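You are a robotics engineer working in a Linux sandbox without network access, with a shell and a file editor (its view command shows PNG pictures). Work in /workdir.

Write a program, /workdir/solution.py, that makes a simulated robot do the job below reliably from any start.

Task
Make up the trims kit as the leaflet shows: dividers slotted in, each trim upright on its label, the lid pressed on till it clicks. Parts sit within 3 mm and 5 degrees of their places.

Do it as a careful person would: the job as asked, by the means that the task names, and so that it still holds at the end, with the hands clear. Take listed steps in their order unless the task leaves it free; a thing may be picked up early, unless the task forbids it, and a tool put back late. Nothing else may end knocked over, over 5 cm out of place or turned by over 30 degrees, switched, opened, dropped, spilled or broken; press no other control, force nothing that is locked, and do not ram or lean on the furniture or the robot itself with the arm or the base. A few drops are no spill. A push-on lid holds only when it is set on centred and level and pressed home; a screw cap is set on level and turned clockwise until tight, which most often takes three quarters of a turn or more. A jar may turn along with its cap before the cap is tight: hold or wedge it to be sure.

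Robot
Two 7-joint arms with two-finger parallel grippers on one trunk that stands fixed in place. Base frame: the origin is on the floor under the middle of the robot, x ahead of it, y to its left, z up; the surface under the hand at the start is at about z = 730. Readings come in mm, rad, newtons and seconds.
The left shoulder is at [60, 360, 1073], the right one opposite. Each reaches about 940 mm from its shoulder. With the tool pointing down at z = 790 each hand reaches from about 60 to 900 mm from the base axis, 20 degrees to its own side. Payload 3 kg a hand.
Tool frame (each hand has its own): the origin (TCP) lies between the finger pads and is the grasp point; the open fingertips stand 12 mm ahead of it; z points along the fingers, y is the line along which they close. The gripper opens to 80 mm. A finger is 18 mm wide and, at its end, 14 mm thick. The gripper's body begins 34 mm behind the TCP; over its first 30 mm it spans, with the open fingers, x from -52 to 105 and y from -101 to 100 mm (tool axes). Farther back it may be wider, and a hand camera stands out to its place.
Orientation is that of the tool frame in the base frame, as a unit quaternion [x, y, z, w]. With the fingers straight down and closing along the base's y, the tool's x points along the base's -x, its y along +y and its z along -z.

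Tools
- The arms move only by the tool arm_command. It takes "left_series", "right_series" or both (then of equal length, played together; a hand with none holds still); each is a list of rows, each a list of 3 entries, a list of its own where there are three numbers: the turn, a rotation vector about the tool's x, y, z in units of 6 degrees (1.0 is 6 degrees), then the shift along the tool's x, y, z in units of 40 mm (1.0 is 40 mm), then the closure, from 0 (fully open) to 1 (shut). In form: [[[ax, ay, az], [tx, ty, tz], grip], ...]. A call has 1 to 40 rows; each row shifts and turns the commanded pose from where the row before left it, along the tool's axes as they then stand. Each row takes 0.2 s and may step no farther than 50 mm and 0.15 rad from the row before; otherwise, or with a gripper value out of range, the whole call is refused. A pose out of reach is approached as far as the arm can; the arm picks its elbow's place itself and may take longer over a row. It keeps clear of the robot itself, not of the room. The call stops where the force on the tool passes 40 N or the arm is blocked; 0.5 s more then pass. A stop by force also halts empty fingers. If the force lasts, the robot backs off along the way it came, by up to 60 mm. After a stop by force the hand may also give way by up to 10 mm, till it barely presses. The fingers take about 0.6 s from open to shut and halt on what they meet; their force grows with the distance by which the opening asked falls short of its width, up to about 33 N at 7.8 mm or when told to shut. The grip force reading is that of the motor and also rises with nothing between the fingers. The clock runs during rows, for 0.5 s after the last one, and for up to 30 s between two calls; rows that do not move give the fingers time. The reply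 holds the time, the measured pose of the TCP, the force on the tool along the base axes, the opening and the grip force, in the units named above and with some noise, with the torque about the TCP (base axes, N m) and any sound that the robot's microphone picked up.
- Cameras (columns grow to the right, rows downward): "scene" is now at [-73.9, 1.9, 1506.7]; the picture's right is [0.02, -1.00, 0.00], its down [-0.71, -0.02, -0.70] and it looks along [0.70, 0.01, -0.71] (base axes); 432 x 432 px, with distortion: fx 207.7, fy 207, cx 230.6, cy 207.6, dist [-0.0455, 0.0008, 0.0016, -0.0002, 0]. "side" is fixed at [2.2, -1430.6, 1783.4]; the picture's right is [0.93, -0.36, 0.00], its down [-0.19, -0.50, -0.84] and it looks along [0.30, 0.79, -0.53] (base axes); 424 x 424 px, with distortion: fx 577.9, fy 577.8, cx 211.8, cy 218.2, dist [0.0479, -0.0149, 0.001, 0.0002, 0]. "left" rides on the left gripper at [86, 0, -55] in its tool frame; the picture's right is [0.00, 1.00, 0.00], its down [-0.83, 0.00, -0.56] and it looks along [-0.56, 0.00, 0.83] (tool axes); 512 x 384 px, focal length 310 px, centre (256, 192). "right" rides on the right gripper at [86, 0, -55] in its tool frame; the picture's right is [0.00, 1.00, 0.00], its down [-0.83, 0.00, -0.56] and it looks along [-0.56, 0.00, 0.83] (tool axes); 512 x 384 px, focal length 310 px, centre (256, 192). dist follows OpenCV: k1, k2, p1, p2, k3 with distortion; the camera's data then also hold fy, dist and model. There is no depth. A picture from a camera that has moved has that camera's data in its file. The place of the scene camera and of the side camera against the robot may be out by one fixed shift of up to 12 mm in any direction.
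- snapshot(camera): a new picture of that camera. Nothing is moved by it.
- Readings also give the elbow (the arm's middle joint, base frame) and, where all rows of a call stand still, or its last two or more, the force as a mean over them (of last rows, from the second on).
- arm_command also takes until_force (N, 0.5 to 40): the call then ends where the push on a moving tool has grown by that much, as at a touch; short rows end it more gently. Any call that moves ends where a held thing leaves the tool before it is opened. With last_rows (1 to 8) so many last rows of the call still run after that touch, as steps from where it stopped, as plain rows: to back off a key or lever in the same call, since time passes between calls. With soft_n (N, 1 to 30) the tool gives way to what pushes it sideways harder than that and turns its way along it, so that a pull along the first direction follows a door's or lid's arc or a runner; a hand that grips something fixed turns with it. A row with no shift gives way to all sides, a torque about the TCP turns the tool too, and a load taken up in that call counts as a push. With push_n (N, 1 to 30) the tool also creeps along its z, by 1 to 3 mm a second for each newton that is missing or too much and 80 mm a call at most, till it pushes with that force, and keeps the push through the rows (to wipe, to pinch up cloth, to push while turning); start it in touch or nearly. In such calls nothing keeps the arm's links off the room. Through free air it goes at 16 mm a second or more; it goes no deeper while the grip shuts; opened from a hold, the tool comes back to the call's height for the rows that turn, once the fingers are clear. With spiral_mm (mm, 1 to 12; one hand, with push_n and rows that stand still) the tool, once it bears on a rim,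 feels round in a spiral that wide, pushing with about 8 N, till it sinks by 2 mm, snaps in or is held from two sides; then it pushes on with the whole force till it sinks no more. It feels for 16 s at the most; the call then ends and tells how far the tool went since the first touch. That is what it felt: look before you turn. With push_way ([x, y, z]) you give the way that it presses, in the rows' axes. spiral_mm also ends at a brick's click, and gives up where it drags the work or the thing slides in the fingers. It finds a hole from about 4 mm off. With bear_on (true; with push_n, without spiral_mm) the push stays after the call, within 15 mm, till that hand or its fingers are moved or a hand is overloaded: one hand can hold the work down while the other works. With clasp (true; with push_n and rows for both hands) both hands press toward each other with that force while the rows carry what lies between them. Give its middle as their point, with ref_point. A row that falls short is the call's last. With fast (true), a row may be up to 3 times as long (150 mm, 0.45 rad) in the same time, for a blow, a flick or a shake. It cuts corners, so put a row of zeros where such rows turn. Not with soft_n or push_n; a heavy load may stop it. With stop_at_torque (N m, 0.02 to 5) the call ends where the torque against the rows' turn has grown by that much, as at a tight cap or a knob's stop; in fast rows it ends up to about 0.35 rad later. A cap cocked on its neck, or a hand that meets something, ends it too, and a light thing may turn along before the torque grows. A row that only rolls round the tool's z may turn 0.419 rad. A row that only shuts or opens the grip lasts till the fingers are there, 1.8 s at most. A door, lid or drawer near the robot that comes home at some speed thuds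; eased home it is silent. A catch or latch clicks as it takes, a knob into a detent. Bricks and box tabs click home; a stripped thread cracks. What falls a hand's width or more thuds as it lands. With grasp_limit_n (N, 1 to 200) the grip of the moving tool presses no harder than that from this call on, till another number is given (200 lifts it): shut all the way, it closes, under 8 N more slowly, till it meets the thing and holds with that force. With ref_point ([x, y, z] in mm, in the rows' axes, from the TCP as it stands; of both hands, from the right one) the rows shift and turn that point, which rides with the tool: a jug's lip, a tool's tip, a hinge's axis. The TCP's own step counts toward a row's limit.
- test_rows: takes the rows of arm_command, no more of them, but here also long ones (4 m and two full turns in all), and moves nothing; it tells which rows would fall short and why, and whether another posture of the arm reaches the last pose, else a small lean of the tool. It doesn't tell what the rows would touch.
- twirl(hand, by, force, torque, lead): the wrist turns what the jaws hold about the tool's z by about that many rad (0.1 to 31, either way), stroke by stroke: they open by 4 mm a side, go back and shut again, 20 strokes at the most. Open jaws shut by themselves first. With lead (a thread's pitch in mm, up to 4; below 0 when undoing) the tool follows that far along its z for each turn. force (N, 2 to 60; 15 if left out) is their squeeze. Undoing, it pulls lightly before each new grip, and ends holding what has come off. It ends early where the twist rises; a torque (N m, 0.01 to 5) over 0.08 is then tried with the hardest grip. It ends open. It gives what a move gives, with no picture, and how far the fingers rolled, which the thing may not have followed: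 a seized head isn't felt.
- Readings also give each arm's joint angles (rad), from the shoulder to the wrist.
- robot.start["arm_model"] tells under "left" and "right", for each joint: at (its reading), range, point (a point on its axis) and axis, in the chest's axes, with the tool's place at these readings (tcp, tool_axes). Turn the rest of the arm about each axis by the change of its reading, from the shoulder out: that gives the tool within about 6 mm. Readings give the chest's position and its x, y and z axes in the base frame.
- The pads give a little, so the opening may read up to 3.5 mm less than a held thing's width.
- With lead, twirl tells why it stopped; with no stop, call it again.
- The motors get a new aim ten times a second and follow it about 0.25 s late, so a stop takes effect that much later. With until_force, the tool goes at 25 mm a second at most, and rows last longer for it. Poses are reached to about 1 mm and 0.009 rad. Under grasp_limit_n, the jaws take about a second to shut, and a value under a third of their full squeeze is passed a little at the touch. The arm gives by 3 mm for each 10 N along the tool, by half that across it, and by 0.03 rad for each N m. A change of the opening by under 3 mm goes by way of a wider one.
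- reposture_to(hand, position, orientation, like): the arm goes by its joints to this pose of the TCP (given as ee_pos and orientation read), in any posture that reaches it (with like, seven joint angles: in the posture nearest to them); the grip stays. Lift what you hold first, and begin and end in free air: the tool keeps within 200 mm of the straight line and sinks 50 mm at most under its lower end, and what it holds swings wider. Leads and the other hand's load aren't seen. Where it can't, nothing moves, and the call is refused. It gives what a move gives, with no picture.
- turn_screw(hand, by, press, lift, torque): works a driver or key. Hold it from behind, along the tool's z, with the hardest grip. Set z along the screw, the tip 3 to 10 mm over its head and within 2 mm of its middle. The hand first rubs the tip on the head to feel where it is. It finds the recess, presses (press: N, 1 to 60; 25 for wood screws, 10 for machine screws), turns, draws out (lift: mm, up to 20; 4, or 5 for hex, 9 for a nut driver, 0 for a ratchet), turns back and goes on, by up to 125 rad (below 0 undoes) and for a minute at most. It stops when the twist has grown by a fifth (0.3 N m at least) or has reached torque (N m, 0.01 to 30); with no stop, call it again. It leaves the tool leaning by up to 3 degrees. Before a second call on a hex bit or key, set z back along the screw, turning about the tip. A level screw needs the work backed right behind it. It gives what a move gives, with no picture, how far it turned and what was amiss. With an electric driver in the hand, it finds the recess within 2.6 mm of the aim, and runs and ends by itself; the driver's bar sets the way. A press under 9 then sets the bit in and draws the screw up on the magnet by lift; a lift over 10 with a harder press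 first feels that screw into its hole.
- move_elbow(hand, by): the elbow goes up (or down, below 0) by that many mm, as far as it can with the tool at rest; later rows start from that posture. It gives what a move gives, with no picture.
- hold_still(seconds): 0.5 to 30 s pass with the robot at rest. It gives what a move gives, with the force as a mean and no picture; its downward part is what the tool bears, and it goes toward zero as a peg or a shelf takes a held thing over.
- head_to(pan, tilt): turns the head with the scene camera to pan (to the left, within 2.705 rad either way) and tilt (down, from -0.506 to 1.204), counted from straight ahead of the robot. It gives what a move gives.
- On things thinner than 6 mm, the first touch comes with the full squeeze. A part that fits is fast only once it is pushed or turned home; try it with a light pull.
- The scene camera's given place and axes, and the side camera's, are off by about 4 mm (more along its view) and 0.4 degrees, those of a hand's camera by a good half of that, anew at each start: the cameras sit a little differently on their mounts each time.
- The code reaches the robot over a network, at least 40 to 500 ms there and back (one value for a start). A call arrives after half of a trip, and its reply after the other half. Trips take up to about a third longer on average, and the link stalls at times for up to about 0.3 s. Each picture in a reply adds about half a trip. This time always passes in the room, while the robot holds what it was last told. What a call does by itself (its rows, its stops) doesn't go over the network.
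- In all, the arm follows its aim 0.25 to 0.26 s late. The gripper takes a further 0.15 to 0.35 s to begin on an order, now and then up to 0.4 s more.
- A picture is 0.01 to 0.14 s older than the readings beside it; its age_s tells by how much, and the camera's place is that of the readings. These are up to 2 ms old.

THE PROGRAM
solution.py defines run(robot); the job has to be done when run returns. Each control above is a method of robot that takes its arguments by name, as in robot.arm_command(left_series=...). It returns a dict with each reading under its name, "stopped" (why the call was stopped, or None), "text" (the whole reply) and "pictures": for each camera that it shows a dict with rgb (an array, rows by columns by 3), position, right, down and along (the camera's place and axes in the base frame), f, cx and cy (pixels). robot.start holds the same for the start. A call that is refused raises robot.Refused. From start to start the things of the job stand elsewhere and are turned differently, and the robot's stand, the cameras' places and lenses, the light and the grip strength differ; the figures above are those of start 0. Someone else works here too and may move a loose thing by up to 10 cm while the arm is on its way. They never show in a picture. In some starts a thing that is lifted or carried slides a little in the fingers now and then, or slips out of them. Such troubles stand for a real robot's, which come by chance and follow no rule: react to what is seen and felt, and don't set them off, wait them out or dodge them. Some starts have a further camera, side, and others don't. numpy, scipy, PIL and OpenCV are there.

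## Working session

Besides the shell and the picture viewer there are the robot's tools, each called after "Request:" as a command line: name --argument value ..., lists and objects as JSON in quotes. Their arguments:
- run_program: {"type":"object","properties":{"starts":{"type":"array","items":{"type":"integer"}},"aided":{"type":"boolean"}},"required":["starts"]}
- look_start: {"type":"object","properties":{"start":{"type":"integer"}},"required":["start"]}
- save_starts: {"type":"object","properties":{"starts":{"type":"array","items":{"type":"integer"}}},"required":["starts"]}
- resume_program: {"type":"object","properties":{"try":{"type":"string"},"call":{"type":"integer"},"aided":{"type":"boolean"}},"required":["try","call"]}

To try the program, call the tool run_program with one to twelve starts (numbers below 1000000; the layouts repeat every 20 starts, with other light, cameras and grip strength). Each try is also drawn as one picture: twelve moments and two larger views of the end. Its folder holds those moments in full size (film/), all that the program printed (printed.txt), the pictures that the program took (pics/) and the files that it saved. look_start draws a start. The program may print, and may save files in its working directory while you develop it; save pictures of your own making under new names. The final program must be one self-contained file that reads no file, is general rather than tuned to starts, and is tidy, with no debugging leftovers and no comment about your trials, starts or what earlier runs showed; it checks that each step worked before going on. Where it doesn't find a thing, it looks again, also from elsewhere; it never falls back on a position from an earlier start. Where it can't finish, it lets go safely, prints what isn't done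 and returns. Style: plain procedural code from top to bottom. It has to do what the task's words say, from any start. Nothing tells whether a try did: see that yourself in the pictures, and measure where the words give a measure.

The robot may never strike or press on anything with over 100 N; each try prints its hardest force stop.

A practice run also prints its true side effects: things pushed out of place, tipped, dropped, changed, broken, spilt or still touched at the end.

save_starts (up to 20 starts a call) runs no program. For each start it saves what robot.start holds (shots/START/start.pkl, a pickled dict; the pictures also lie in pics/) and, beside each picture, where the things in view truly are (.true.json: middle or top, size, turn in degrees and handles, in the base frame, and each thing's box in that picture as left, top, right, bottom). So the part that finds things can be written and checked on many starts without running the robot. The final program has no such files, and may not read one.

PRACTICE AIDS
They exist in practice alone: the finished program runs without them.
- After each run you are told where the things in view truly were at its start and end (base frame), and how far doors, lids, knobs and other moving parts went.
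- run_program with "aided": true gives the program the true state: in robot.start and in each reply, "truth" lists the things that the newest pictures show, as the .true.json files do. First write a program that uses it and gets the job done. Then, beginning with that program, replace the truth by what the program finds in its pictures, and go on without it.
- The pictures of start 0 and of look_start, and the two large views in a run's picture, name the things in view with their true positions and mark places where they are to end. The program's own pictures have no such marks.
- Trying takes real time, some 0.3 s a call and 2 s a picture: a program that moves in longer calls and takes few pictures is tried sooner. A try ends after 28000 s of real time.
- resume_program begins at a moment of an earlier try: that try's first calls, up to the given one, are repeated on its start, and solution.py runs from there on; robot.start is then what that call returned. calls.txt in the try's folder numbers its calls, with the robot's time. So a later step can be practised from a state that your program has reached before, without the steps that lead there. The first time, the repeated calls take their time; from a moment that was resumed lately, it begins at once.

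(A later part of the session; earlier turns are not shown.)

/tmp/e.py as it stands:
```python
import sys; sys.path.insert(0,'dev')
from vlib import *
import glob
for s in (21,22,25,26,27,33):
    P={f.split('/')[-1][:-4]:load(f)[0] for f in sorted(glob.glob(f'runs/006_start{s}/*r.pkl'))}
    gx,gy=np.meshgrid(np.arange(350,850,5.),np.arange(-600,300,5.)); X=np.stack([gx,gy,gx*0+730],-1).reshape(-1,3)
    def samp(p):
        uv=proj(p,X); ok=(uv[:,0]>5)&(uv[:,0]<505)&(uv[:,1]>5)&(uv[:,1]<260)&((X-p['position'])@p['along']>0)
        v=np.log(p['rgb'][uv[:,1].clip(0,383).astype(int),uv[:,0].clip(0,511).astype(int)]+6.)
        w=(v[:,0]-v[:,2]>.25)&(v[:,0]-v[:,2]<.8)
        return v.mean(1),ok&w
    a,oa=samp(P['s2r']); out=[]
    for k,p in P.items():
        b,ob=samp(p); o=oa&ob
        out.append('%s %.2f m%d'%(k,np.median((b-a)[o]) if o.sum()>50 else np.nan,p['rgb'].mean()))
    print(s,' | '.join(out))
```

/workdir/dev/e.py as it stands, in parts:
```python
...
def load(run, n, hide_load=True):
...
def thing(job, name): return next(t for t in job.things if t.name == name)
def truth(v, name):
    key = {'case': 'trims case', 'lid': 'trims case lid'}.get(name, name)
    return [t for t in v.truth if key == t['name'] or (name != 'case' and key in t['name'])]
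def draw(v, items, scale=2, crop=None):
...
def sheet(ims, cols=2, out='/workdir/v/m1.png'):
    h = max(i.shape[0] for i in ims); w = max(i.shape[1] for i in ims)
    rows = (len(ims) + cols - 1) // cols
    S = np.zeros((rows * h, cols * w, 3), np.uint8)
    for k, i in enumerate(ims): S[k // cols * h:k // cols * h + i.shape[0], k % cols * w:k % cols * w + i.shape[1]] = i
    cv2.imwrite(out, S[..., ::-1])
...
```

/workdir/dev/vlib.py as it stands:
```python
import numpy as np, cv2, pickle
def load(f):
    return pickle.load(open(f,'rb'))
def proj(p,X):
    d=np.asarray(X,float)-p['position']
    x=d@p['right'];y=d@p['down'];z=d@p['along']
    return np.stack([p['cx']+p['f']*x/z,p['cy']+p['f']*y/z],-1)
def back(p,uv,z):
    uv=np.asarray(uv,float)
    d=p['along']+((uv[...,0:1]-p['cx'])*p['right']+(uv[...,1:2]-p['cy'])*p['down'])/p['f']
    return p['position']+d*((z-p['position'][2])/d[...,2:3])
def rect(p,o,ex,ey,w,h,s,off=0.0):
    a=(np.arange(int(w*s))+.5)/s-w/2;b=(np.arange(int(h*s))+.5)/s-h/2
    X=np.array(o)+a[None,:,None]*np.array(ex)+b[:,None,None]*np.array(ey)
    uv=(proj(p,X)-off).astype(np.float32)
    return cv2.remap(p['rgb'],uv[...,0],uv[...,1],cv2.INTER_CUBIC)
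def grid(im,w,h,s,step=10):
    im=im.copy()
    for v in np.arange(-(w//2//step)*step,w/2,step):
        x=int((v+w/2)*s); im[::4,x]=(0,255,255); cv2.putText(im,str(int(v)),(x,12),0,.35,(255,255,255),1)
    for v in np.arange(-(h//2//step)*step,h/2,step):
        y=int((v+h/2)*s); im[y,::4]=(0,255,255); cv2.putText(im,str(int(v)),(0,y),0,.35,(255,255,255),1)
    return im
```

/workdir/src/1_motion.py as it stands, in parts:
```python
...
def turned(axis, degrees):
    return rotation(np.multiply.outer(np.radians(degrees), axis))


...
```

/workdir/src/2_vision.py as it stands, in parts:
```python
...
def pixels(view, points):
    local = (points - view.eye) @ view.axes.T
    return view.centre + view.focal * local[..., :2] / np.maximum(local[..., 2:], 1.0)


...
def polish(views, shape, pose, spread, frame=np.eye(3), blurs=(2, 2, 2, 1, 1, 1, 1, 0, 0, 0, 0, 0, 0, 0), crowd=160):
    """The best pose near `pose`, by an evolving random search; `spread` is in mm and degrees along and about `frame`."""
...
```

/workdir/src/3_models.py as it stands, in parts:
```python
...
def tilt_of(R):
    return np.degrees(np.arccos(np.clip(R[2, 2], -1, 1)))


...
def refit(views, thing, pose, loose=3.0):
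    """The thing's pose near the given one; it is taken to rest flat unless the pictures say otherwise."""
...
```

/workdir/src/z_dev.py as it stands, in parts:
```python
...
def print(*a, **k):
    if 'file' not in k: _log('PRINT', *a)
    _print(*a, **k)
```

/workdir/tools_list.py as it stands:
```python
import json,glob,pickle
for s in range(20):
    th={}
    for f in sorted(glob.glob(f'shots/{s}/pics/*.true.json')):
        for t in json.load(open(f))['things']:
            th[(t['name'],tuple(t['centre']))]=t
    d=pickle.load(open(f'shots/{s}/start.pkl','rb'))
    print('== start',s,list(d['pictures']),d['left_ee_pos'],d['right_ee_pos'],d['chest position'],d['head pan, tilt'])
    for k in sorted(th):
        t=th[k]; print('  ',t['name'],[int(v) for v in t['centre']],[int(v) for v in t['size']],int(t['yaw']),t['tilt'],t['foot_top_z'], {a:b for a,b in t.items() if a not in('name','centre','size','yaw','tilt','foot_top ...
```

```bash
cd /workdir && tail -n +22 runs/010_start1/log.txt | cut -c1-200 | head -50
```

```text
   65  SLOT_DIVIDER long divider cpu 68
   65   plan 4 ('right', array([ 608. , -340.3,  773. ]), 'lean 0 gap 11 cost 7', '')
  101   see long divider [19] True [ 608.1 -355.2  758. ] tilt 0 yaw 89.9 ['e0.83 t0.66 s0.53'] ERR [ 0.1 -0.2  0. ] tilt 0 yaw -90.0
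  101   plan 4 ('right', array([ 608.1, -340.2,  773. ]), 'lean 0 gap 11 cost 7', '')
  110   held long divider 2.3 [14.2  0.  14.8] pitch 0.1
  114   inhand 20 [14.2  0.  14.8] pitch 0.1 SEEN [-0.3  0.2  0.6] -0.0 e0.64 gap 2.3 ERR [ 0.2 -0.2 -0.2] tilt 0 yaw -90.0
  114   see case [20] True [677.9 -40.2 756. ] tilt 0 yaw -90.2 ['e0.80 t0.62 s0.46'] ERR [-0.1 -0.2  0. ] tilt 0 yaw -90.0
  118   stop right [678.8, -26.9, 770.6] [0.4, 0.0, 0.7] gap 2.3
  122   let go [678.8 -26.9 770.6] gap 2.3 -> 12.0
  125  SLOT_DIVIDER short divider cpu 69
  125   plan 4 ('right', array([ 670.8, -400.2,  773. ]), 'lean 0 gap 17 cost 1', '')
  130   see short divider [21] True [ 670.9 -421.1  758. ] tilt 0 yaw -90.1 ['e0.96 t0.73 s0.44', 'e0.96 t0.73 s0.44'] ERR [-0.1 -6.1  0. ] tilt 0 yaw -90.0
  130   plan 4 ('right', array([ 671. , -406.1,  773. ]), 'lean 0 gap 17 cost 1', '')
  140   held short divider 2.9 [15.  -0.  14.4] pitch -0.2
  145   inhand 22 [15.  -0.  14.4] pitch -0.2 SEEN [ 5.3  0.1 -2.8] -3.4 e0.77 gap 2.9 ERR [6.2 0.3 0.3] tilt 0 yaw -1.0
  145   see case [22] True [678.  -40.4 756. ] tilt 0 yaw -90.1 ['e0.76 t0.59 s0.50'] ERR [ 0.  -0.4  0. ] tilt 0 yaw -90.0
  149   stop right [664.2, 19.3, 806.2] [-0.3, -0.4, -1.1] gap 2.9
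  152   inhand 23 [15.  -0.  14.4] pitch -0.2 SEEN [ 5.6 -0.1  4.4] -0.3 e0.74 gap 2.9 ERR [ 9.1 -0.2  1.8] tilt 13 yaw 0.0
  152   see case [23] True [677.8 -40.3 756. ] tilt 0 yaw -90.2 ['e0.72 t0.59 s0.44'] ERR [-0.2 -0.3  0. ] tilt 0 yaw -90.0
  156   stop right [664.7, 21.0, 797.5] [1.3, 0.6, 0.8] gap 2.9
  160   inhand 24 [15.  -0.  14.4] pitch -0.2 SEEN [ 2.6  0.1 11.3] -8.8 e0.78 gap 2.9 ERR [10.4 -0.2  2.9] tilt 21 yaw 0.0
  160   see case [24] True [676.7 -40.2 756. ] tilt 0 yaw -90.2 ['e0.73 t0.59 s0.44'] ERR [-1.3 -0.2  0. ] tilt 0 yaw -90.0
  164   stop right [665.3, 21.0, 797.3] [-0.5, -0.7, 1.0] gap 2.9
  168   inhand 25 [15.  -0.  14.4] pitch -0.2 SEEN [3.4 0.  3.2] -10.0 e0.60 gap 2.9 ERR [10.6  0.4  2.2] tilt 22 yaw 0.0
  168   see case [25] True [676.8 -40.2 756. ] tilt 0 yaw -90.1 ['e0.74 t0.57 s0.45'] ERR [-1.2 -0.2  0. ] tilt 0 yaw -90.0
  170   stop right [660.4, 20.5, 799.2] [-0.3, -0.7, 1.2] gap 2.9
  174   inhand 26 [15.  -0.  14.4] pitch -0.2 SEEN [3.2 0.1 3.6] -10.2 e0.65 gap 2.9 ERR [11.1 -0.2  2.6] tilt 22 yaw 0.0
  174   see case [26] True [677.6 -40.5 756. ] tilt 0 yaw -90.2 ['e0.74 t0.57 s0.45'] ERR [-0.4 -0.5  0. ] tilt 0 yaw -90.0
  178   stop right [669.6, 20.9, 795.4] [0.0, 0.4, 0.4] gap 2.9
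  181   inhand 27 [15.  -0.  14.4] pitch -0.2 SEEN [ 1.7  0.1 11.3] -11.4 e0.76 gap 2.9 ERR [11.1  0.   2.1] tilt 22 yaw 0.0
  181   see case [27] True [677.5 -40.4 756. ] tilt 0 yaw -90.2 ['e0.73 t0.59 s0.44'] ERR [-0.5 -0.4  0. ] tilt 0 yaw -90.0
  185   stop right [658.9, 21.5, 799.9] [-0.3, -0.5, -1.1] gap 2.9
  188  PRINT the short divider does not go into its slot; trying again
  188  SLOT_DIVIDER short divider cpu 73
  189   inhand 28 [15.  -0.  14.4] pitch -0.2 SEEN [ 3.8  0.1 12.3] -4.1 e0.77 gap 2.9 ERR [10.8 -0.1  2.3] tilt 22 yaw 0.0
  189   see case [28] True [677.5 -40.4 756. ] tilt 0 yaw -90.2 ['e0.74 t0.59 s0.45'] ERR [-0.5 -0.4  0. ] tilt 0 yaw -90.0
  193   stop right [662.8, 22.0, 798.3] [0.9, -0.5, 0.5] gap 2.9
  197   inhand 29 [15.  -0.  14.4] pitch -0.2 SEEN [ 3.8 -0.   5.8] -3.2 e0.64 gap 2.9 ERR [10.8  0.   2.3] tilt 22 yaw 0.0
  197   see case [29] True [676.9 -40.3 756. ] tilt 0 yaw -90.2 ['e0.75 t0.58 s0.49'] ERR [-1.1 -0.3  0. ] tilt 0 yaw -90.0
  199   stop right [662.7, 21.6, 798.3] [0.1, -0.8, 0.8] gap 2.9
  203   inhand 30 [15.  -0.  14.4] pitch -0.2 SEEN [ 6.3 -0.2  3.7] -0.0 e0.76 gap 2.9 ERR [10.5 -0.1  2.2] tilt 22 yaw 0.0
  203   see case [30] True [676.8 -40.4 756. ] tilt 0 yaw -90.2 ['e0.75 t0.57 s0.44'] ERR [-1.2 -0.4  0. ] tilt 0 yaw -90.0
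  206   stop right [666.0, 20.9, 797.1] [0.3, 0.1, 1.2] gap 2.9
  209   inhand 31 [15.  -0.  14.4] pitch -0.2 SEEN [3.5 0.  5.5] -7.2 e0.70 gap 2.9 ERR [10.8 -0.1  1.7] tilt 22 yaw 0.0
  209   see case [31] True [677.4 -40.6 756. ] tilt 0 yaw -90.3 ['e0.75 t0.58 s0.45'] ERR [-0.6 -0.6  0. ] tilt 0 yaw -90.0
  213   stop right [661.0, 19.4, 798.8] [0.3, -0.2, 0.4] gap 2.9
  217   inhand 32 [15.  -0.  14.4] pitch -0.2 SEEN [ 3.2  0.1 10.2] -9.6 e0.77 gap 2.9 ERR [11.  -0.1  2. ] tilt 22 yaw 0.0
  217   see case [32] True [677.7 -41.3 756. ] tilt 0 yaw -90.2 ['e0.61 t0.44 s0.47'] ERR [-0.3 -0.3  0. ] tilt 0 yaw -90.0
  221   stop right [669.5, 20.5, 795.7] [-0.3, 0.6, 1.8] gap 2.9
  225   inhand 33 [15.  -0.  14.4] pitch -0.2 SEEN [ 3.2  0.1 11.3] -5.4 e0.85 gap 2.9 ERR [11.4 -0.4  2.3] tilt 22 yaw 0.0
```

```bash
cd /workdir && wc -l runs/010_start4/log.txt; tail -n +22 runs/010_start4/log.txt | cut -c1-180 | head -110
```

```text
421 runs/010_start4/log.txt
   74  SLOT_DIVIDER long divider cpu 58
   74   plan 4 ('right', array([ 558. , -489.6,  773. ]), 'lean 0 gap 11 cost 7', '')
  110   see long divider [19] True [ 558.2 -504.8  758. ] tilt 0 yaw -90.1 ['e0.86 t0.53 s0.52'] ERR [0.2 0.2 0. ] tilt 0 yaw -90.0
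  110   plan 4 ('right', array([ 558.3, -489.8,  773. ]), 'lean 0 gap 11 cost 7', '')
  122   held long divider 2.2 [15.   0.  15.1] pitch -0.2
  127   inhand 20 [15.   0.  15.1] pitch -0.2 SEEN [0.3 0.  1.8] 0.5 e0.57 gap 2.2 ERR [ 0.2 -0.2  0.2] tilt 0 yaw -176.0
  127   see case [20] True [ 560.4 -287.4  756. ] tilt 0 yaw 9.0 ['e0.12 t0.16 s0.44 x', 'e0.73 t0.55 s0.45', 'e0.55 t0.29 s0.35'] ERR [ 0.4 -0.4  0. ] tilt 0 yaw 9.0
  132   inhand 21 [15.   0.  15.1] pitch -0.2 SEEN [0.2 0.  0.2] 0.1 e0.72 gap 2.2 ERR [-0.6 -0.2  0.2] tilt 0 yaw -171.0
  132   see case [21] True [ 559.8 -287.2  756. ] tilt 0 yaw 9.1 ['e0.86 t0.54 s0.42'] ERR [-0.2 -0.2  0. ] tilt 0 yaw 9.0
  137   stop right [575.1, -284.9, 771.0] [0.1, 0.5, 1.0] gap 2.2
  140   let go [ 575.1 -284.9  771. ] gap 2.2 -> 12.0
  144  SLOT_DIVIDER short divider cpu 60
  144   plan 4 ('right', array([ 590.8, -429.1,  773. ]), 'lean 0 gap 17 cost 1', '')
  150   see short divider [22] True [ 591.2 -446.3  758. ] tilt 0 yaw 90.0 ['e1.01 t0.67 s0.44'] ERR [ 0.2 -1.3  0. ] tilt 0 yaw -90.0
  150   plan 4 ('right', array([ 591.2, -431.3,  773. ]), 'lean 0 gap 17 cost 1', '')
  162   held short divider 2.6 [15.6  0.  15.7] pitch -0.2
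  165   inhand 23 [15.6  0.  15.7] pitch -0.2 SEEN [ 6.1  0.1 -1.4] 0.8 e0.77 gap 2.6 ERR [ 0.2 -1.6  0.4] tilt 0 yaw -81.0
  165   see case [23] True [ 559.8 -286.7  756. ] tilt 0 yaw 9.0 ['e0.69 t0.49 s0.40'] ERR [-0.2  0.3  0. ] tilt 0 yaw 9.0
  170   stop right [496.6, -281.0, 771.7] [-0.4, 0.0, 0.7] gap 2.6
  174   let go [ 496.6 -281.   771.7] gap 2.6 -> 12.0
  178  SLOT_DIVIDER short divider cpu 61
  178   plan 4 ('right', array([ 650.9, -429.3,  773. ]), 'lean 0 gap 11 cost 7', '')
  183   see short divider [24] True [ 651.2 -446.1  758. ] tilt 0 yaw -89.9 ['e1.06 t0.67 s0.44'] ERR [ 0.2 -1.1  0. ] tilt 0 yaw -90.0
  183   plan 4 ('right', array([ 651.2, -431.1,  773. ]), 'lean 0 gap 17 cost 1', '')
  196   held short divider 2.2 [15.4 -0.  15. ] pitch 0.2
  200   inhand 25 [15.4 -0.  15. ] pitch 0.2 SEEN [ 3.4  0.  -1.5] -0.7 e0.73 gap 2.2 ERR [-0.4 -1.   0.8] tilt 0 yaw -81.0
  200   see case [25] True [ 558.7 -286.   756. ] tilt 0 yaw 8.6 ['e0.69 t0.48 s0.48'] ERR [-1.3  0.   0. ] tilt 0 yaw 9.0
  205   stop right [556.9, -270.6, 771.2] [-0.8, -0.9, 0.2] gap 2.2
  209   let go [ 556.9 -270.6  771.2] gap 2.2 -> 12.0
  213  SLOT_DIVIDER short divider cpu 63
  213   plan 4 ('right', array([ 620.8, -546. ,  773. ]), 'lean 0 gap 17 cost 1', '')
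  218   see short divider [26] True [ 621.4 -566.2  758. ] tilt 0 yaw 90.0 ['e1.05 t0.64 s0.44', 'e1.05 t0.64 s0.44'] ERR [ 0.4 -1.2  0. ] tilt 0 yaw -90.0
  218   plan 4 ('right', array([ 621.4, -551.2,  773. ]), 'lean 0 gap 17 cost 1', '')
  230   held short divider 2.1 [14.6  0.  15. ] pitch 0.1
  235   inhand 27 [14.6  0.  15. ] pitch 0.1 SEEN [ 3.4  0.1 -0.8] -1.2 e0.84 gap 2.1 ERR [ 0.4 -1.3  0.1] tilt 0 yaw -82.0
  235   see case [27] True [ 558.6 -285.3  756. ] tilt 0 yaw 8.8 ['e0.72 t0.45 s0.43'] ERR [-0.4 -0.3  0. ] tilt 0 yaw 9.0
  240   stop right [617.3, -261.5, 771.1] [-0.1, 0.4, 0.2] gap 2.1
  244   let go [ 617.3 -261.5  771.1] gap 2.1 -> 12.0
  247  PLACE_TRIM needle tube cpu 64
  247   plan 1632 ('right', array([653.1,  46.2, 775.5]), 'lean 0 gap 42 cost 0', True)
  257   see needle tube [28] True [652.9  47.7 755.6] tilt 1 yaw -43.1 ['e0.90 t0.57 s0.81'] ERR [-0.1  1.7 -1.4] tilt 0 yaw -11.0
  257   plan 1632 ('right', array([652.9,  47.7, 773.6]), 'lean 1 gap 42 cost 0', True)
  272   held needle tube 23.1 [ 0.6 -0.  18.3] pitch -0.5
  276   inhand 29 [ 0.6 -0.  18.3] pitch -0.5 SEEN [ 0.6 -0.3 -1.4] -1.5 e0.99 gap 23.1 ERR [ 0.9  0.7 -2.3] tilt 1 yaw -52.0
  276   see case [29] True [ 558.5 -285.1  756. ] tilt 0 yaw 9.1 ['e0.72 t0.54 s0.33'] ERR [-0.5 -0.1  0. ] tilt 0 yaw 9.0
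  286   let go [ 644.2 -236.8  774.6] gap 23.1 -> 29.7
  291   see case [30] True [ 558.2 -284.4  756. ] tilt 0 yaw 9.2 ['e0.74 t0.55 s0.35'] ERR [-0.8 -0.4  0. ] tilt 0 yaw 9.0
  291   off needle tube [30] [-0.8 -2.2  0. ] ERR [-0.5 -0.5  0.5] tilt 0 yaw -52.0
  301   stop right [643.0, -238.3, 787.4] [-0.6, -0.3, 0.4] gap 0.2
  303   fingertips [ 642.5 -238.5  775. ] 774.9
  309   see case [31] True [ 558.4 -284.1  756. ] tilt 0 yaw 9.0 ['e0.73 t0.51 s0.32'] ERR [-0.6 -0.1  0. ] tilt 0 yaw 9.0
  309   off needle tube [31] [ 0.  -0.6  0. ] ERR [-0.3  0.1  0.5] tilt 0 yaw -52.0
  309  PLACE_TRIM blue spool cpu 74
  316   plan 1584 ('left', array([725.1, 188. , 766.8]), 'lean 6 gap 46 cost 103', False)
  322   see blue spool [32] True [726.1 188.3 757.3] tilt 6 yaw -19.1 ['e0.85 t0.67 s0.73'] ERR [1.1 0.3 0.3] tilt 0 yaw -105.0
  322   plan 1584 ('left', array([725.3, 188.3, 765.2]), 'lean 6 gap 46 cost 102', False)
  333   held blue spool 26.7 [0.1 0.  7.8] pitch -0.1
  333   SET_DOWN blue spool cpu 80
  336    inhand 33 [0.1 0.  7.8] pitch -0.1 SEEN [ 1.3 -0.2 -0.2] 6.4 e1.02 gap 26.7 ERR [ 0.8 -0.   0.2] tilt 0 yaw -105.0
  336    plan 144 ('left', array([ 610.1, -120.1,  756.8]), 'lean 0 gap 48 cost -58', '')
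  341    inhand 34 [0.1 0.  7.8] pitch -0.1 SEEN [-3.  -0.3  1.8] 5.0 e0.88 gap 26.7 ERR [ 0.8 -1.   0.3] tilt 6 yaw -163.0
  343    stop left [610.8, -119.0, 758.0] [0.3, 0.5, -1.2] gap 26.7
  346    let go [ 610.8 -119.   758. ] gap 26.7 -> 48.0
  350  PLACE_TRIM blue spool cpu 81
  361   plan 1632 ('right', array([ 610.7, -118.9,  770.1]), 'lean 0 gap 46 cost 0', True)
  366   see blue spool [35] True [ 609.9 -114.9  749. ] tilt 5 yaw -59.8 ['e0.87 t0.67 s0.73'] ERR [0.9 1.1 0. ] tilt 0 yaw -163.0
  366   plan 1584 ('right', array([ 609.5, -115.4,  757. ]), 'lean 5 gap 46 cost 103', False)
  385   held blue spool 27.1 [-0.2 -0.   7.5] pitch -0.1
  385   SET_DOWN blue spool cpu 93
  387    inhand 36 [-0.2 -0.   7.5] pitch -0.1 SEEN [-3.  -0.1  1.5] 4.0 e0.87 gap 27.1 ERR [1.  1.2 0.2] tilt 0 yaw -162.0
  387    plan 144 ('right', array([ 609.9, -120.2,  756.5]), 'lean 0 gap 48 cost -66', '')
  390    inhand 37 [-0.2 -0.   7.5] pitch -0.1 SEEN [-3.5 -0.1  1.7] 3.8 e0.86 gap 27.1 ERR [1.3 1.5 0.1] tilt 4 yaw -169.0
  393    stop right [609.8, -120.6, 757.1] [0.3, -0.7, 0.3] gap 27.1
  395    let go [ 609.8 -120.6  757.1] gap 27.1 -> 48.0
  399  PLACE_TRIM blue spool cpu 95
  399   plan 1632 ('right', array([ 609.9, -120.4,  769.5]), 'lean 0 gap 46 cost 0', True)
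  409   see blue spool [38] True [ 608.9 -121.4  749.1] tilt 5 yaw -120.0 ['e0.87 t0.66 s0.73'] ERR [0.9 1.6 0.1] tilt 0 yaw -169.0
  409   plan 1584 ('right', array([ 608.5, -122. ,  757. ]), 'lean 5 gap 46 cost 106', False)
  427   held blue spool 26.8 [-1.4  0.   8.3] pitch -9.8
  427   SET_DOWN blue spool cpu 107
  429    inhand 39 [-1.4  0.   8.3] pitch -9.8 SEEN [-2.5  0.   1.5] 4.1 e0.85 gap 26.8 ERR [ 1.2  0.6 -0.5] tilt 1 yaw -168.0
  429    plan 432 ('right', array([ 610. , -119.9,  757.5]), 'lean 10 gap 48 cost -63', '')
  433    inhand 40 [-1.4  0.   8.3] pitch -9.8 SEEN [-2.6  0.1  1.5] 4.1 e0.78 gap 26.8 ERR [ 0.8  1.3 -0.7] tilt 5 yaw -167.0
  435    stop right [610.1, -121.3, 758.1] [-0.6, -0.2, -0.6] gap 26.8
  437    let go [ 610.1 -121.3  758.1] gap 26.8 -> 48.0
  441  PLACE_TRIM blue spool cpu 108
  441   plan 1632 ('right', array([ 610.1, -121.4,  769.5]), 'lean 0 gap 46 cost 0', True)
  451   see blue spool [41] True [ 609.2 -123.   749.1] tilt 5 yaw -120.1 ['e0.86 t0.70 s0.73'] ERR [0.2 1.  0.1] tilt 0 yaw -167.0
  451   plan 1584 ('right', array([ 608.9, -123.6,  757.1]), 'lean 5 gap 46 cost 102', False)
  470   held blue spool 27.3 [-0.4  0.   8.1] pitch 0.0
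  470   SET_DOWN blue spool cpu 120
  472    inhand 42 [-0.4  0.   8.1] pitch 0.0 SEEN [-3.5  0.1  1.8] 4.0 e0.91 gap 27.3 ERR [0.3 0.8 0.4] tilt 1 yaw -166.0
  472    plan 144 ('right', array([ 609.8, -120.3,  757.1]), 'lean 0 gap 48 cost -66', '')
  475    inhand 43 [-0.4  0.   8.1] pitch 0.0 SEEN [-3.3  0.   1.8] 4.0 e0.90 gap 27.3 ERR [0.7 0.9 0.7] tilt 5 yaw -171.0
  477    stop right [610.4, -120.0, 758.0] [0.0, 0.5, 0.2] gap 27.3
  479    let go [ 610.4 -120.   758. ] gap 27.3 -> 48.0
  484  PLACE_TRIM blue spool cpu 122
  484   plan 1632 ('right', array([ 610.6, -119.7,  769.8]), 'lean 0 gap 46 cost 0', True)
  492   see blue spool [44] True [ 609.7 -121.3  749. ] tilt 4 yaw -120.0 ['e0.86 t0.66 s0.73'] ERR [ 0.7  0.7 -0. ] tilt 0 yaw -171.0
  492   plan 1584 ('right', array([ 609.4, -121.8,  756.9]), 'lean 4 gap 46 cost 102', False)
  511   held blue spool 27.7 [ 0.2 -0.   7.3] pitch 0.2
  511   SET_DOWN blue spool cpu 134
  513    inhand 45 [ 0.2 -0.   7.3] pitch 0.2 SEEN [-3.2 -0.2  1. ] 3.4 e0.89 gap 27.7 ERR [ 0.2  0.8 -0.1] tilt 0 yaw -171.0
  513    plan 144 ('right', array([ 610.1, -119.8,  756.3]), 'lean 0 gap 48 cost -66', '')
  517    inhand 46 [ 0.2 -0.   7.3] pitch 0.2 SEEN [-3.1 -0.2  0.9] 3.4 e0.87 gap 27.3 ERR [ 0.4  0.9 -0.6] tilt 5 yaw -175.0
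  519    stop right [610.7, -120.0, 756.6] [0.1, -0.2, -0.8] gap 27.3
  521    let go [ 610.7 -120.   756.6] gap 27.3 -> 48.0
  525  PLACE_TRIM blue spool cpu 135
  525   plan 1632 ('right', array([ 610.6, -120.1,  769.2]), 'lean 0 gap 46 cost 0', True)
  535   see blue spool [47] True [ 609.8 -120.9  749.1] tilt 4 yaw -120.1 ['e0.86 t0.66 s0.73'] ERR [0.8 1.1 0.1] tilt 0 yaw -175.0
```

```bash
cd /workdir && grep -n "PLACE_TRIM white" runs/010_start4/log.txt | head -1; awk '/PLACE_TRIM white/{f=1} f' runs/010_start4/log.txt | grep -v " plan " | cut -c1-150 | head -70; ls runs/010_start4/pics | wc -l; ls runs/010_start4/v*.pkl | wc -l; for d in runs/006_*; do echo $d $(ls -lt --time-style=+%T $d/*.pkl | awk '{print $6}' | sed -n '1p;$p') $(tail -1 $d/calls.txt | cut -c1-60); done; python3 tools_list.py | grep -i tilt | head -12 | cut -c1-200
```

```text
348: 1398  PLACE_TRIM white spool cpu 355
 1398  PLACE_TRIM white spool cpu 355
 1405   see white spool [135] True [745.8  14.  757. ] tilt 0 yaw 135.1 ['e0.92 t0.65 s0.73'] ERR [-0.2  0.   0. ] tilt 0 yaw -90.0
 1419   held white spool 26.5 [-0.3 -0.  19.9] pitch -0.1
 1424   inhand 136 [-0.3 -0.  19.9] pitch -0.1 SEEN [ 0.4 -0.1 -0.6] 0.6 e0.92 gap 26.5 ERR [-0.6 -0.1  0. ] tilt 1 yaw -147.0
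 1424   see case [136] True [ 558.2 -284.4  756. ] tilt 0 yaw 9.3 ['e0.68 t0.52 s0.35'] ERR [-0.8 -0.4  0. ] tilt 0 yaw 9.0
 1436   let go [ 462.8 -265.7  774.9] gap 26.5 -> 32.3
 1440   see case [137] True [ 557.8 -284.   756. ] tilt 0 yaw 8.8 ['e0.65 t0.52 s0.39'] ERR [-0.2  0.   0. ] tilt 0 yaw 9.0
 1440   off white spool [137] [-0.1 -0.4  0. ] ERR [-0.2  0.   0. ] tilt 0 yaw -147.0
 1440  PLACE_TRIM press stud tin cpu 360
 1450   see press stud tin [138] True [507. 299. 744.] tilt 0 yaw -121.0 ['e0.63 t0.54 s0.76'] ERR [-0. -1.  0.] tilt 0 yaw 132.0
 1464   held press stud tin 32.4 [-0.3 -0.  10.9] pitch -0.1
 1464   SET_DOWN press stud tin cpu 365
 1466    inhand 139 [-0.3 -0.  10.9] pitch -0.1 SEEN [-0.1 -0.2  0.2] 0.2 e0.96 gap 32.4 ERR [ 0.5 -0.7 -0.4] tilt 0 yaw 132.0
 1473    inhand 140 [-0.3 -0.  10.9] pitch -0.1 SEEN [-0.6 -0.2  0.5] 0.1 e1.06 gap 32.4 ERR [-0.  -0.7 -0. ] tilt 0 yaw 102.0
 1475    stop left [369.7, -29.2, 754.8] [0.1, 0.3, 0.7] gap 32.4
 1477    let go [369.7 -29.2 754.8] gap 32.4 -> 54.0
 1481  PLACE_TRIM press stud tin cpu 366
 1496   see press stud tin [141] True [369.9 -29.3 744.9] tilt 4 yaw -89.9 ['e0.72 t0.82 s0.76'] ERR [-0.1 -0.3  0.9] tilt 0 yaw 102.0
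 1514   held press stud tin 33.1 [-0.   0.  11.1] pitch 0.4
 1514   SET_DOWN press stud tin cpu 376
 1516    inhand 142 [-0.   0.  11.1] pitch 0.4 SEEN [-2.  -0.6  1.7] -0.0 e0.81 gap 33.1 ERR [-0.1 -0.1  1.1] tilt 0 yaw 102.0
 1519    inhand 143 [-0.   0.  11.1] pitch 0.4 SEEN [-2.1 -0.5  1.8] 0.1 e0.82 gap 33.0 ERR [-0.7 -0.2  0.8] tilt 4 yaw 98.0
 1521    stop right [370.5, -29.4, 756.7] [1.3, -0.1, -0.5] gap 33.0
 1523    let go [370.5 -29.4 756.7] gap 33.0 -> 54.0
 1528  PLACE_TRIM press stud tin cpu 377
 1535   see press stud tin [144] True [370.2 -28.7 744. ] tilt 0 yaw -90.3 ['e0.66 t0.80 s0.76'] ERR [0.2 0.3 0. ] tilt 0 yaw 96.0
 1552   held press stud tin 32.1 [ 0.5  0.  20.2] pitch -0.1
 1557   inhand 145 [ 0.5  0.  20.2] pitch -0.1 SEEN [-1.3 -0.   0.8] 0.7 e0.91 gap 32.3 ERR [ 0.  -0.3  0.2] tilt 0 yaw 54.0
 1557   see case [145] True [ 558.5 -283.4  756. ] tilt 0 yaw 8.7 ['e0.58 t0.45 s0.34'] ERR [0.5 0.6 0. ] tilt 0 yaw 9.0
 1570   let go [ 654.5 -302.9  776.6] gap 32.3 -> 36.2
 1574   see case [146] True [ 557.3 -284.1  756. ] tilt 0 yaw 8.8 ['e0.61 t0.48 s0.40'] ERR [-0.7 -0.1  0. ] tilt 0 yaw 9.0
 1574   off press stud tin [146] [1. 0. 0.] ERR [ 0.1 -0.5  0. ] tilt 0 yaw 55.0
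 1574  PLACE_TRIM orange button pot cpu 387
 1583   see orange button pot [147] True [480.7 164.7 748. ] tilt 0 yaw -46.1 ['e0.67 t0.50 s0.83'] ERR [-0.3 -0.3  0. ] tilt 0 yaw 110.0
 1598   held orange button pot 32.7 [-0.  -0.  23.4] pitch 0.4
 1604   inhand 148 [-0.  -0.  23.4] pitch 0.4 SEEN [-1.2  0.   0.4] 0.8 e0.63 gap 32.7 ERR [0.2 0.2 0.2] tilt 1 yaw 68.0
 1604   see case [148] True [ 557.9 -283.9  756. ] tilt 0 yaw 8.9 ['e0.65 t0.51 s0.47'] ERR [-0.1  0.1  0. ] tilt 0 yaw 9.0
 1615   stop right [593.4, -312.6, 777.5] [0.5, -0.5, 0.6] gap 32.7
 1616   let go [ 593.4 -312.6  777.5] gap 32.7 -> 36.2
 1621   see case [149] True [ 557.6 -284.2  756. ] tilt 0 yaw 8.9 ['e0.62 t0.45 s0.55'] ERR [-0.4 -0.2  0. ] tilt 0 yaw 9.0
 1621   off orange button pot [149] [ 0.5 -0.2  0. ] ERR [-0.5 -0.1  0. ] tilt 0 yaw 69.0
 1621  PLACE_TRIM size label roll cpu 393
 1630   see size label roll [150] True [463.9  32.6 745. ] tilt 0 yaw -177.4 ['e0.91 t0.67 s0.68'] ERR [-0.1 -0.4  0. ] tilt 0 yaw -121.0
 1645   held size label roll 33.2 [ 0.8  0.  20.5] pitch 0.2
 1650   inhand 151 [ 0.8  0.  20.5] pitch 0.2 SEEN [-0.4  0.2  0.2] -1.0 e0.76 gap 33.2 ERR [ 0.3  0.2 -0.1] tilt 1 yaw -163.0
 1650   see case [151] True [ 558.  -284.2  756. ] tilt 0 yaw 8.9 ['e0.67 t0.49 s0.49'] ERR [ 0.  -0.2  0. ] tilt 0 yaw 9.0
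 1663   let go [ 534.2 -321.8  776.4] gap 33.2 -> 36.5
 1667   see case [152] True [ 557.8 -284.4  756. ] tilt 0 yaw 9.0 ['e0.63 t0.46 s0.60'] ERR [-0.2 -0.4  0. ] tilt 0 yaw 9.0
 1667   off size label roll [152] [-0.3  0.   0. ] ERR [-0.3 -0.5  0. ] tilt 0 yaw -163.0
 1667  PLACE_TRIM elastic roll cpu 401
 1678   see elastic roll [153] True [ 493.1 -107.9  745. ] tilt 0 yaw 7.7 ['e0.98 t0.55 s0.68'] ERR [0.1 0.1 0. ] tilt 0 yaw 132.0
 1694   held elastic roll 32.8 [ 0.2  0.  20.7] pitch -0.0
 1699   inhand 154 [ 0.2  0.  20.7] pitch -0.0 SEEN [-1.   0.2  0.7] 0.3 e0.85 gap 32.8 ERR [ 0.4 -0.5 -0.1] tilt 1 yaw 106.0
 1699   see case [154] True [ 558.2 -284.3  756. ] tilt 0 yaw 8.9 ['e0.65 t0.44 s0.45'] ERR [ 0.2 -0.3  0. ] tilt 0 yaw 9.0
 1712   let go [ 473.5 -332.2  777.3] gap 33.4 -> 36.7
 1716   see case [155] True [ 557.9 -284.2  756. ] tilt 0 yaw 9.0 ['e0.62 t0.43 s0.57'] ERR [-0.1 -0.2  0. ] tilt 0 yaw 9.0
 1716   off elastic roll [155] [0.5 0.  0. ] ERR [0.1 0.2 0. ] tilt 0 yaw 106.0
 1720  PRINT Not done: the blue spool is not in place; the red spool is not in place; the lid is not in place
318
155
runs/006_start21 19:18:47 19:17:35 37 62.1 s snapshot
runs/006_start22 19:18:43 19:17:34 37 57.8 s snapshot
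runs/006_start25 19:18:48 19:17:34 37 63.1 s snapshot
runs/006_start26 19:18:49 19:17:34 37 67.9 s snapshot
runs/006_start27 19:19:17 19:17:57 37 69.0 s snapshot
runs/006_start33 19:19:18 19:17:59 37 74.0 s snapshot
```

```bash
cd /workdir && cat > /tmp/t.py <<'EOF'
import sys; sys.path.insert(0,'/workdir/dev')
from e import *
ims=[]
job,v=load('010_start1',21); t=job.dividers[1]
tr=min(truth(v,'short divider'),key=lambda a:np.linalg.norm(t.p-a['centre']))
ims.append(draw(v,[(t.shape,np.array(tr['centre']),turned(Z,tr['yaw']),(255,0,0))],2.2,(106,0,406,384)))
job,v=load('010_start1',22,False); L=job.load; p,R=v.tool
tr=min(truth(v,'short divider'),key=lambda a:np.linalg.norm(p-a['centre']))
ims.append(draw(v,[(t.shape,np.array(tr['centre']),R@L.R,(255,0,0))],2.2,(106,0,406,384)))
job,v=load('010_start4',23,False); L=job.load; p,R=v.tool
tr=min(truth(v,'short divider'),key=lambda a:np.linalg.norm(p-a['centre']))
ims.append(draw(v,[(t.shape,np.array(tr['centre']),R@L.R,(255,0,0))],2.2,(106,0,406,384)))
sheet(ims,3)
EOF
python3 /tmp/t.py
```

```text
(no output)
```

View /workdir/v/m1.png

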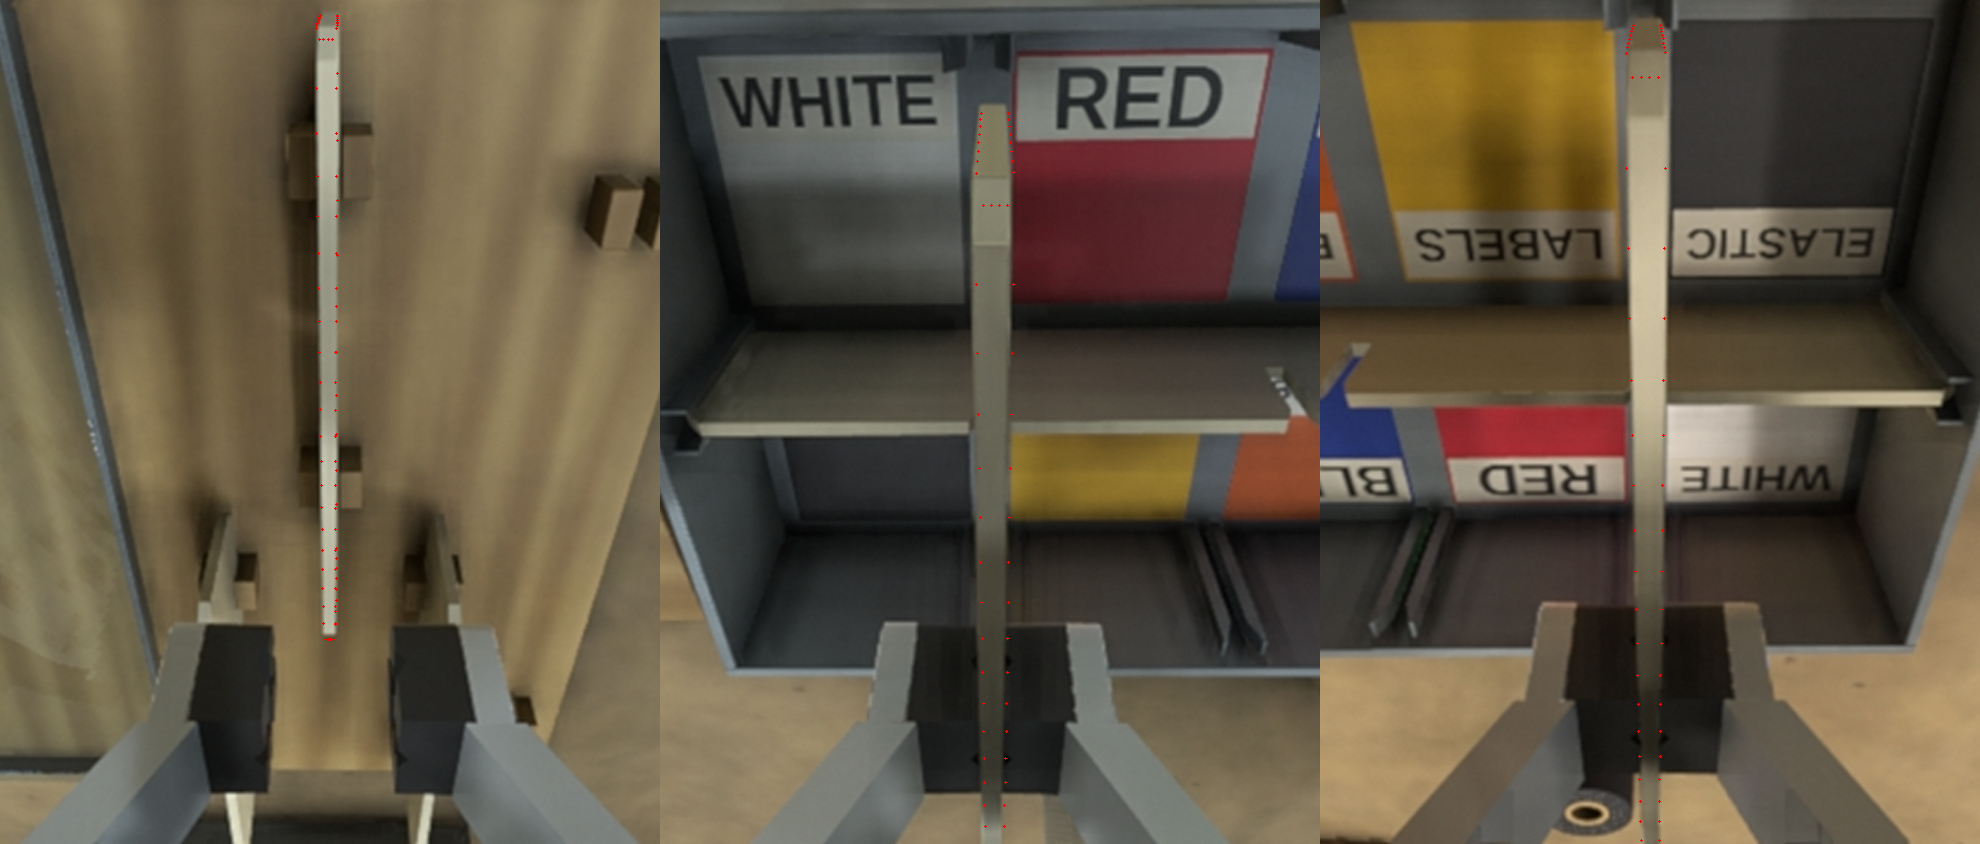

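```bash
cd /workdir && cat > /tmp/t.py <<'EOF'
import sys; sys.path.insert(0,'/workdir/dev')
from e import *
ims=[]
for n,name in ((38,'blue spool'),(135,'white spool'),(141,'press stud tin'),(28,'needle tube'),(147,'orange button pot'),(150,'size label roll')):
    job,v=load('010_start4',n); t=thing(job,name); tr=truth(v,name)[0]
    p=np.array(tr['centre']); p[2]=round(p[2]-t.half[2])+t.half[2] if name!='needle tube' else 757.5
    f=polish([v],t.shape,(p,np.eye(3)),(.5,.5,0,0,0,0))
    g=refit([v],t,(p,np.eye(3)))
    print(name,f.p-p,round(f.edges,2),round(f.tones,2),'|',g.p-p,round(tilt_of(g.R),1),round(g.edges,2),round(g.tones,2))
    u=pixels(v,p)
    ims.append(draw(v,[(t.shape,f.p,f.R,(255,0,0))],4.5,(u[0]-62,u[1]-62,u[0]+62,u[1]+62)))
sheet(ims,3)
EOF
python3 /tmp/t.py
```

```text
blue spool [0.3 0.6 0. ] 0.77 0.65 | [0.9 1.5 0.1] 4.9 0.87 0.66
white spool [-0.2  0.   0. ] 0.92 0.65 | [-0.2  0.1  0. ] 0.0 0.92 0.65
press stud tin [-0.3  0.   0. ] 0.62 0.83 | [-0.1 -0.4  1. ] 3.8 0.72 0.82
needle tube [-0.1  0.3  0. ] 0.81 0.56 | [-0.1  1.7 -1.9] 0.7 0.9 0.57
orange button pot [-0.3 -0.3  0. ] 0.67 0.5 | [-0.3 -0.3  0. ] 0.0 0.67 0.5
size label roll [-0.1 -0.4  0. ] 0.91 0.67 | [-0.1 -0.5  0. ] 0.0 0.91 0.67
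```

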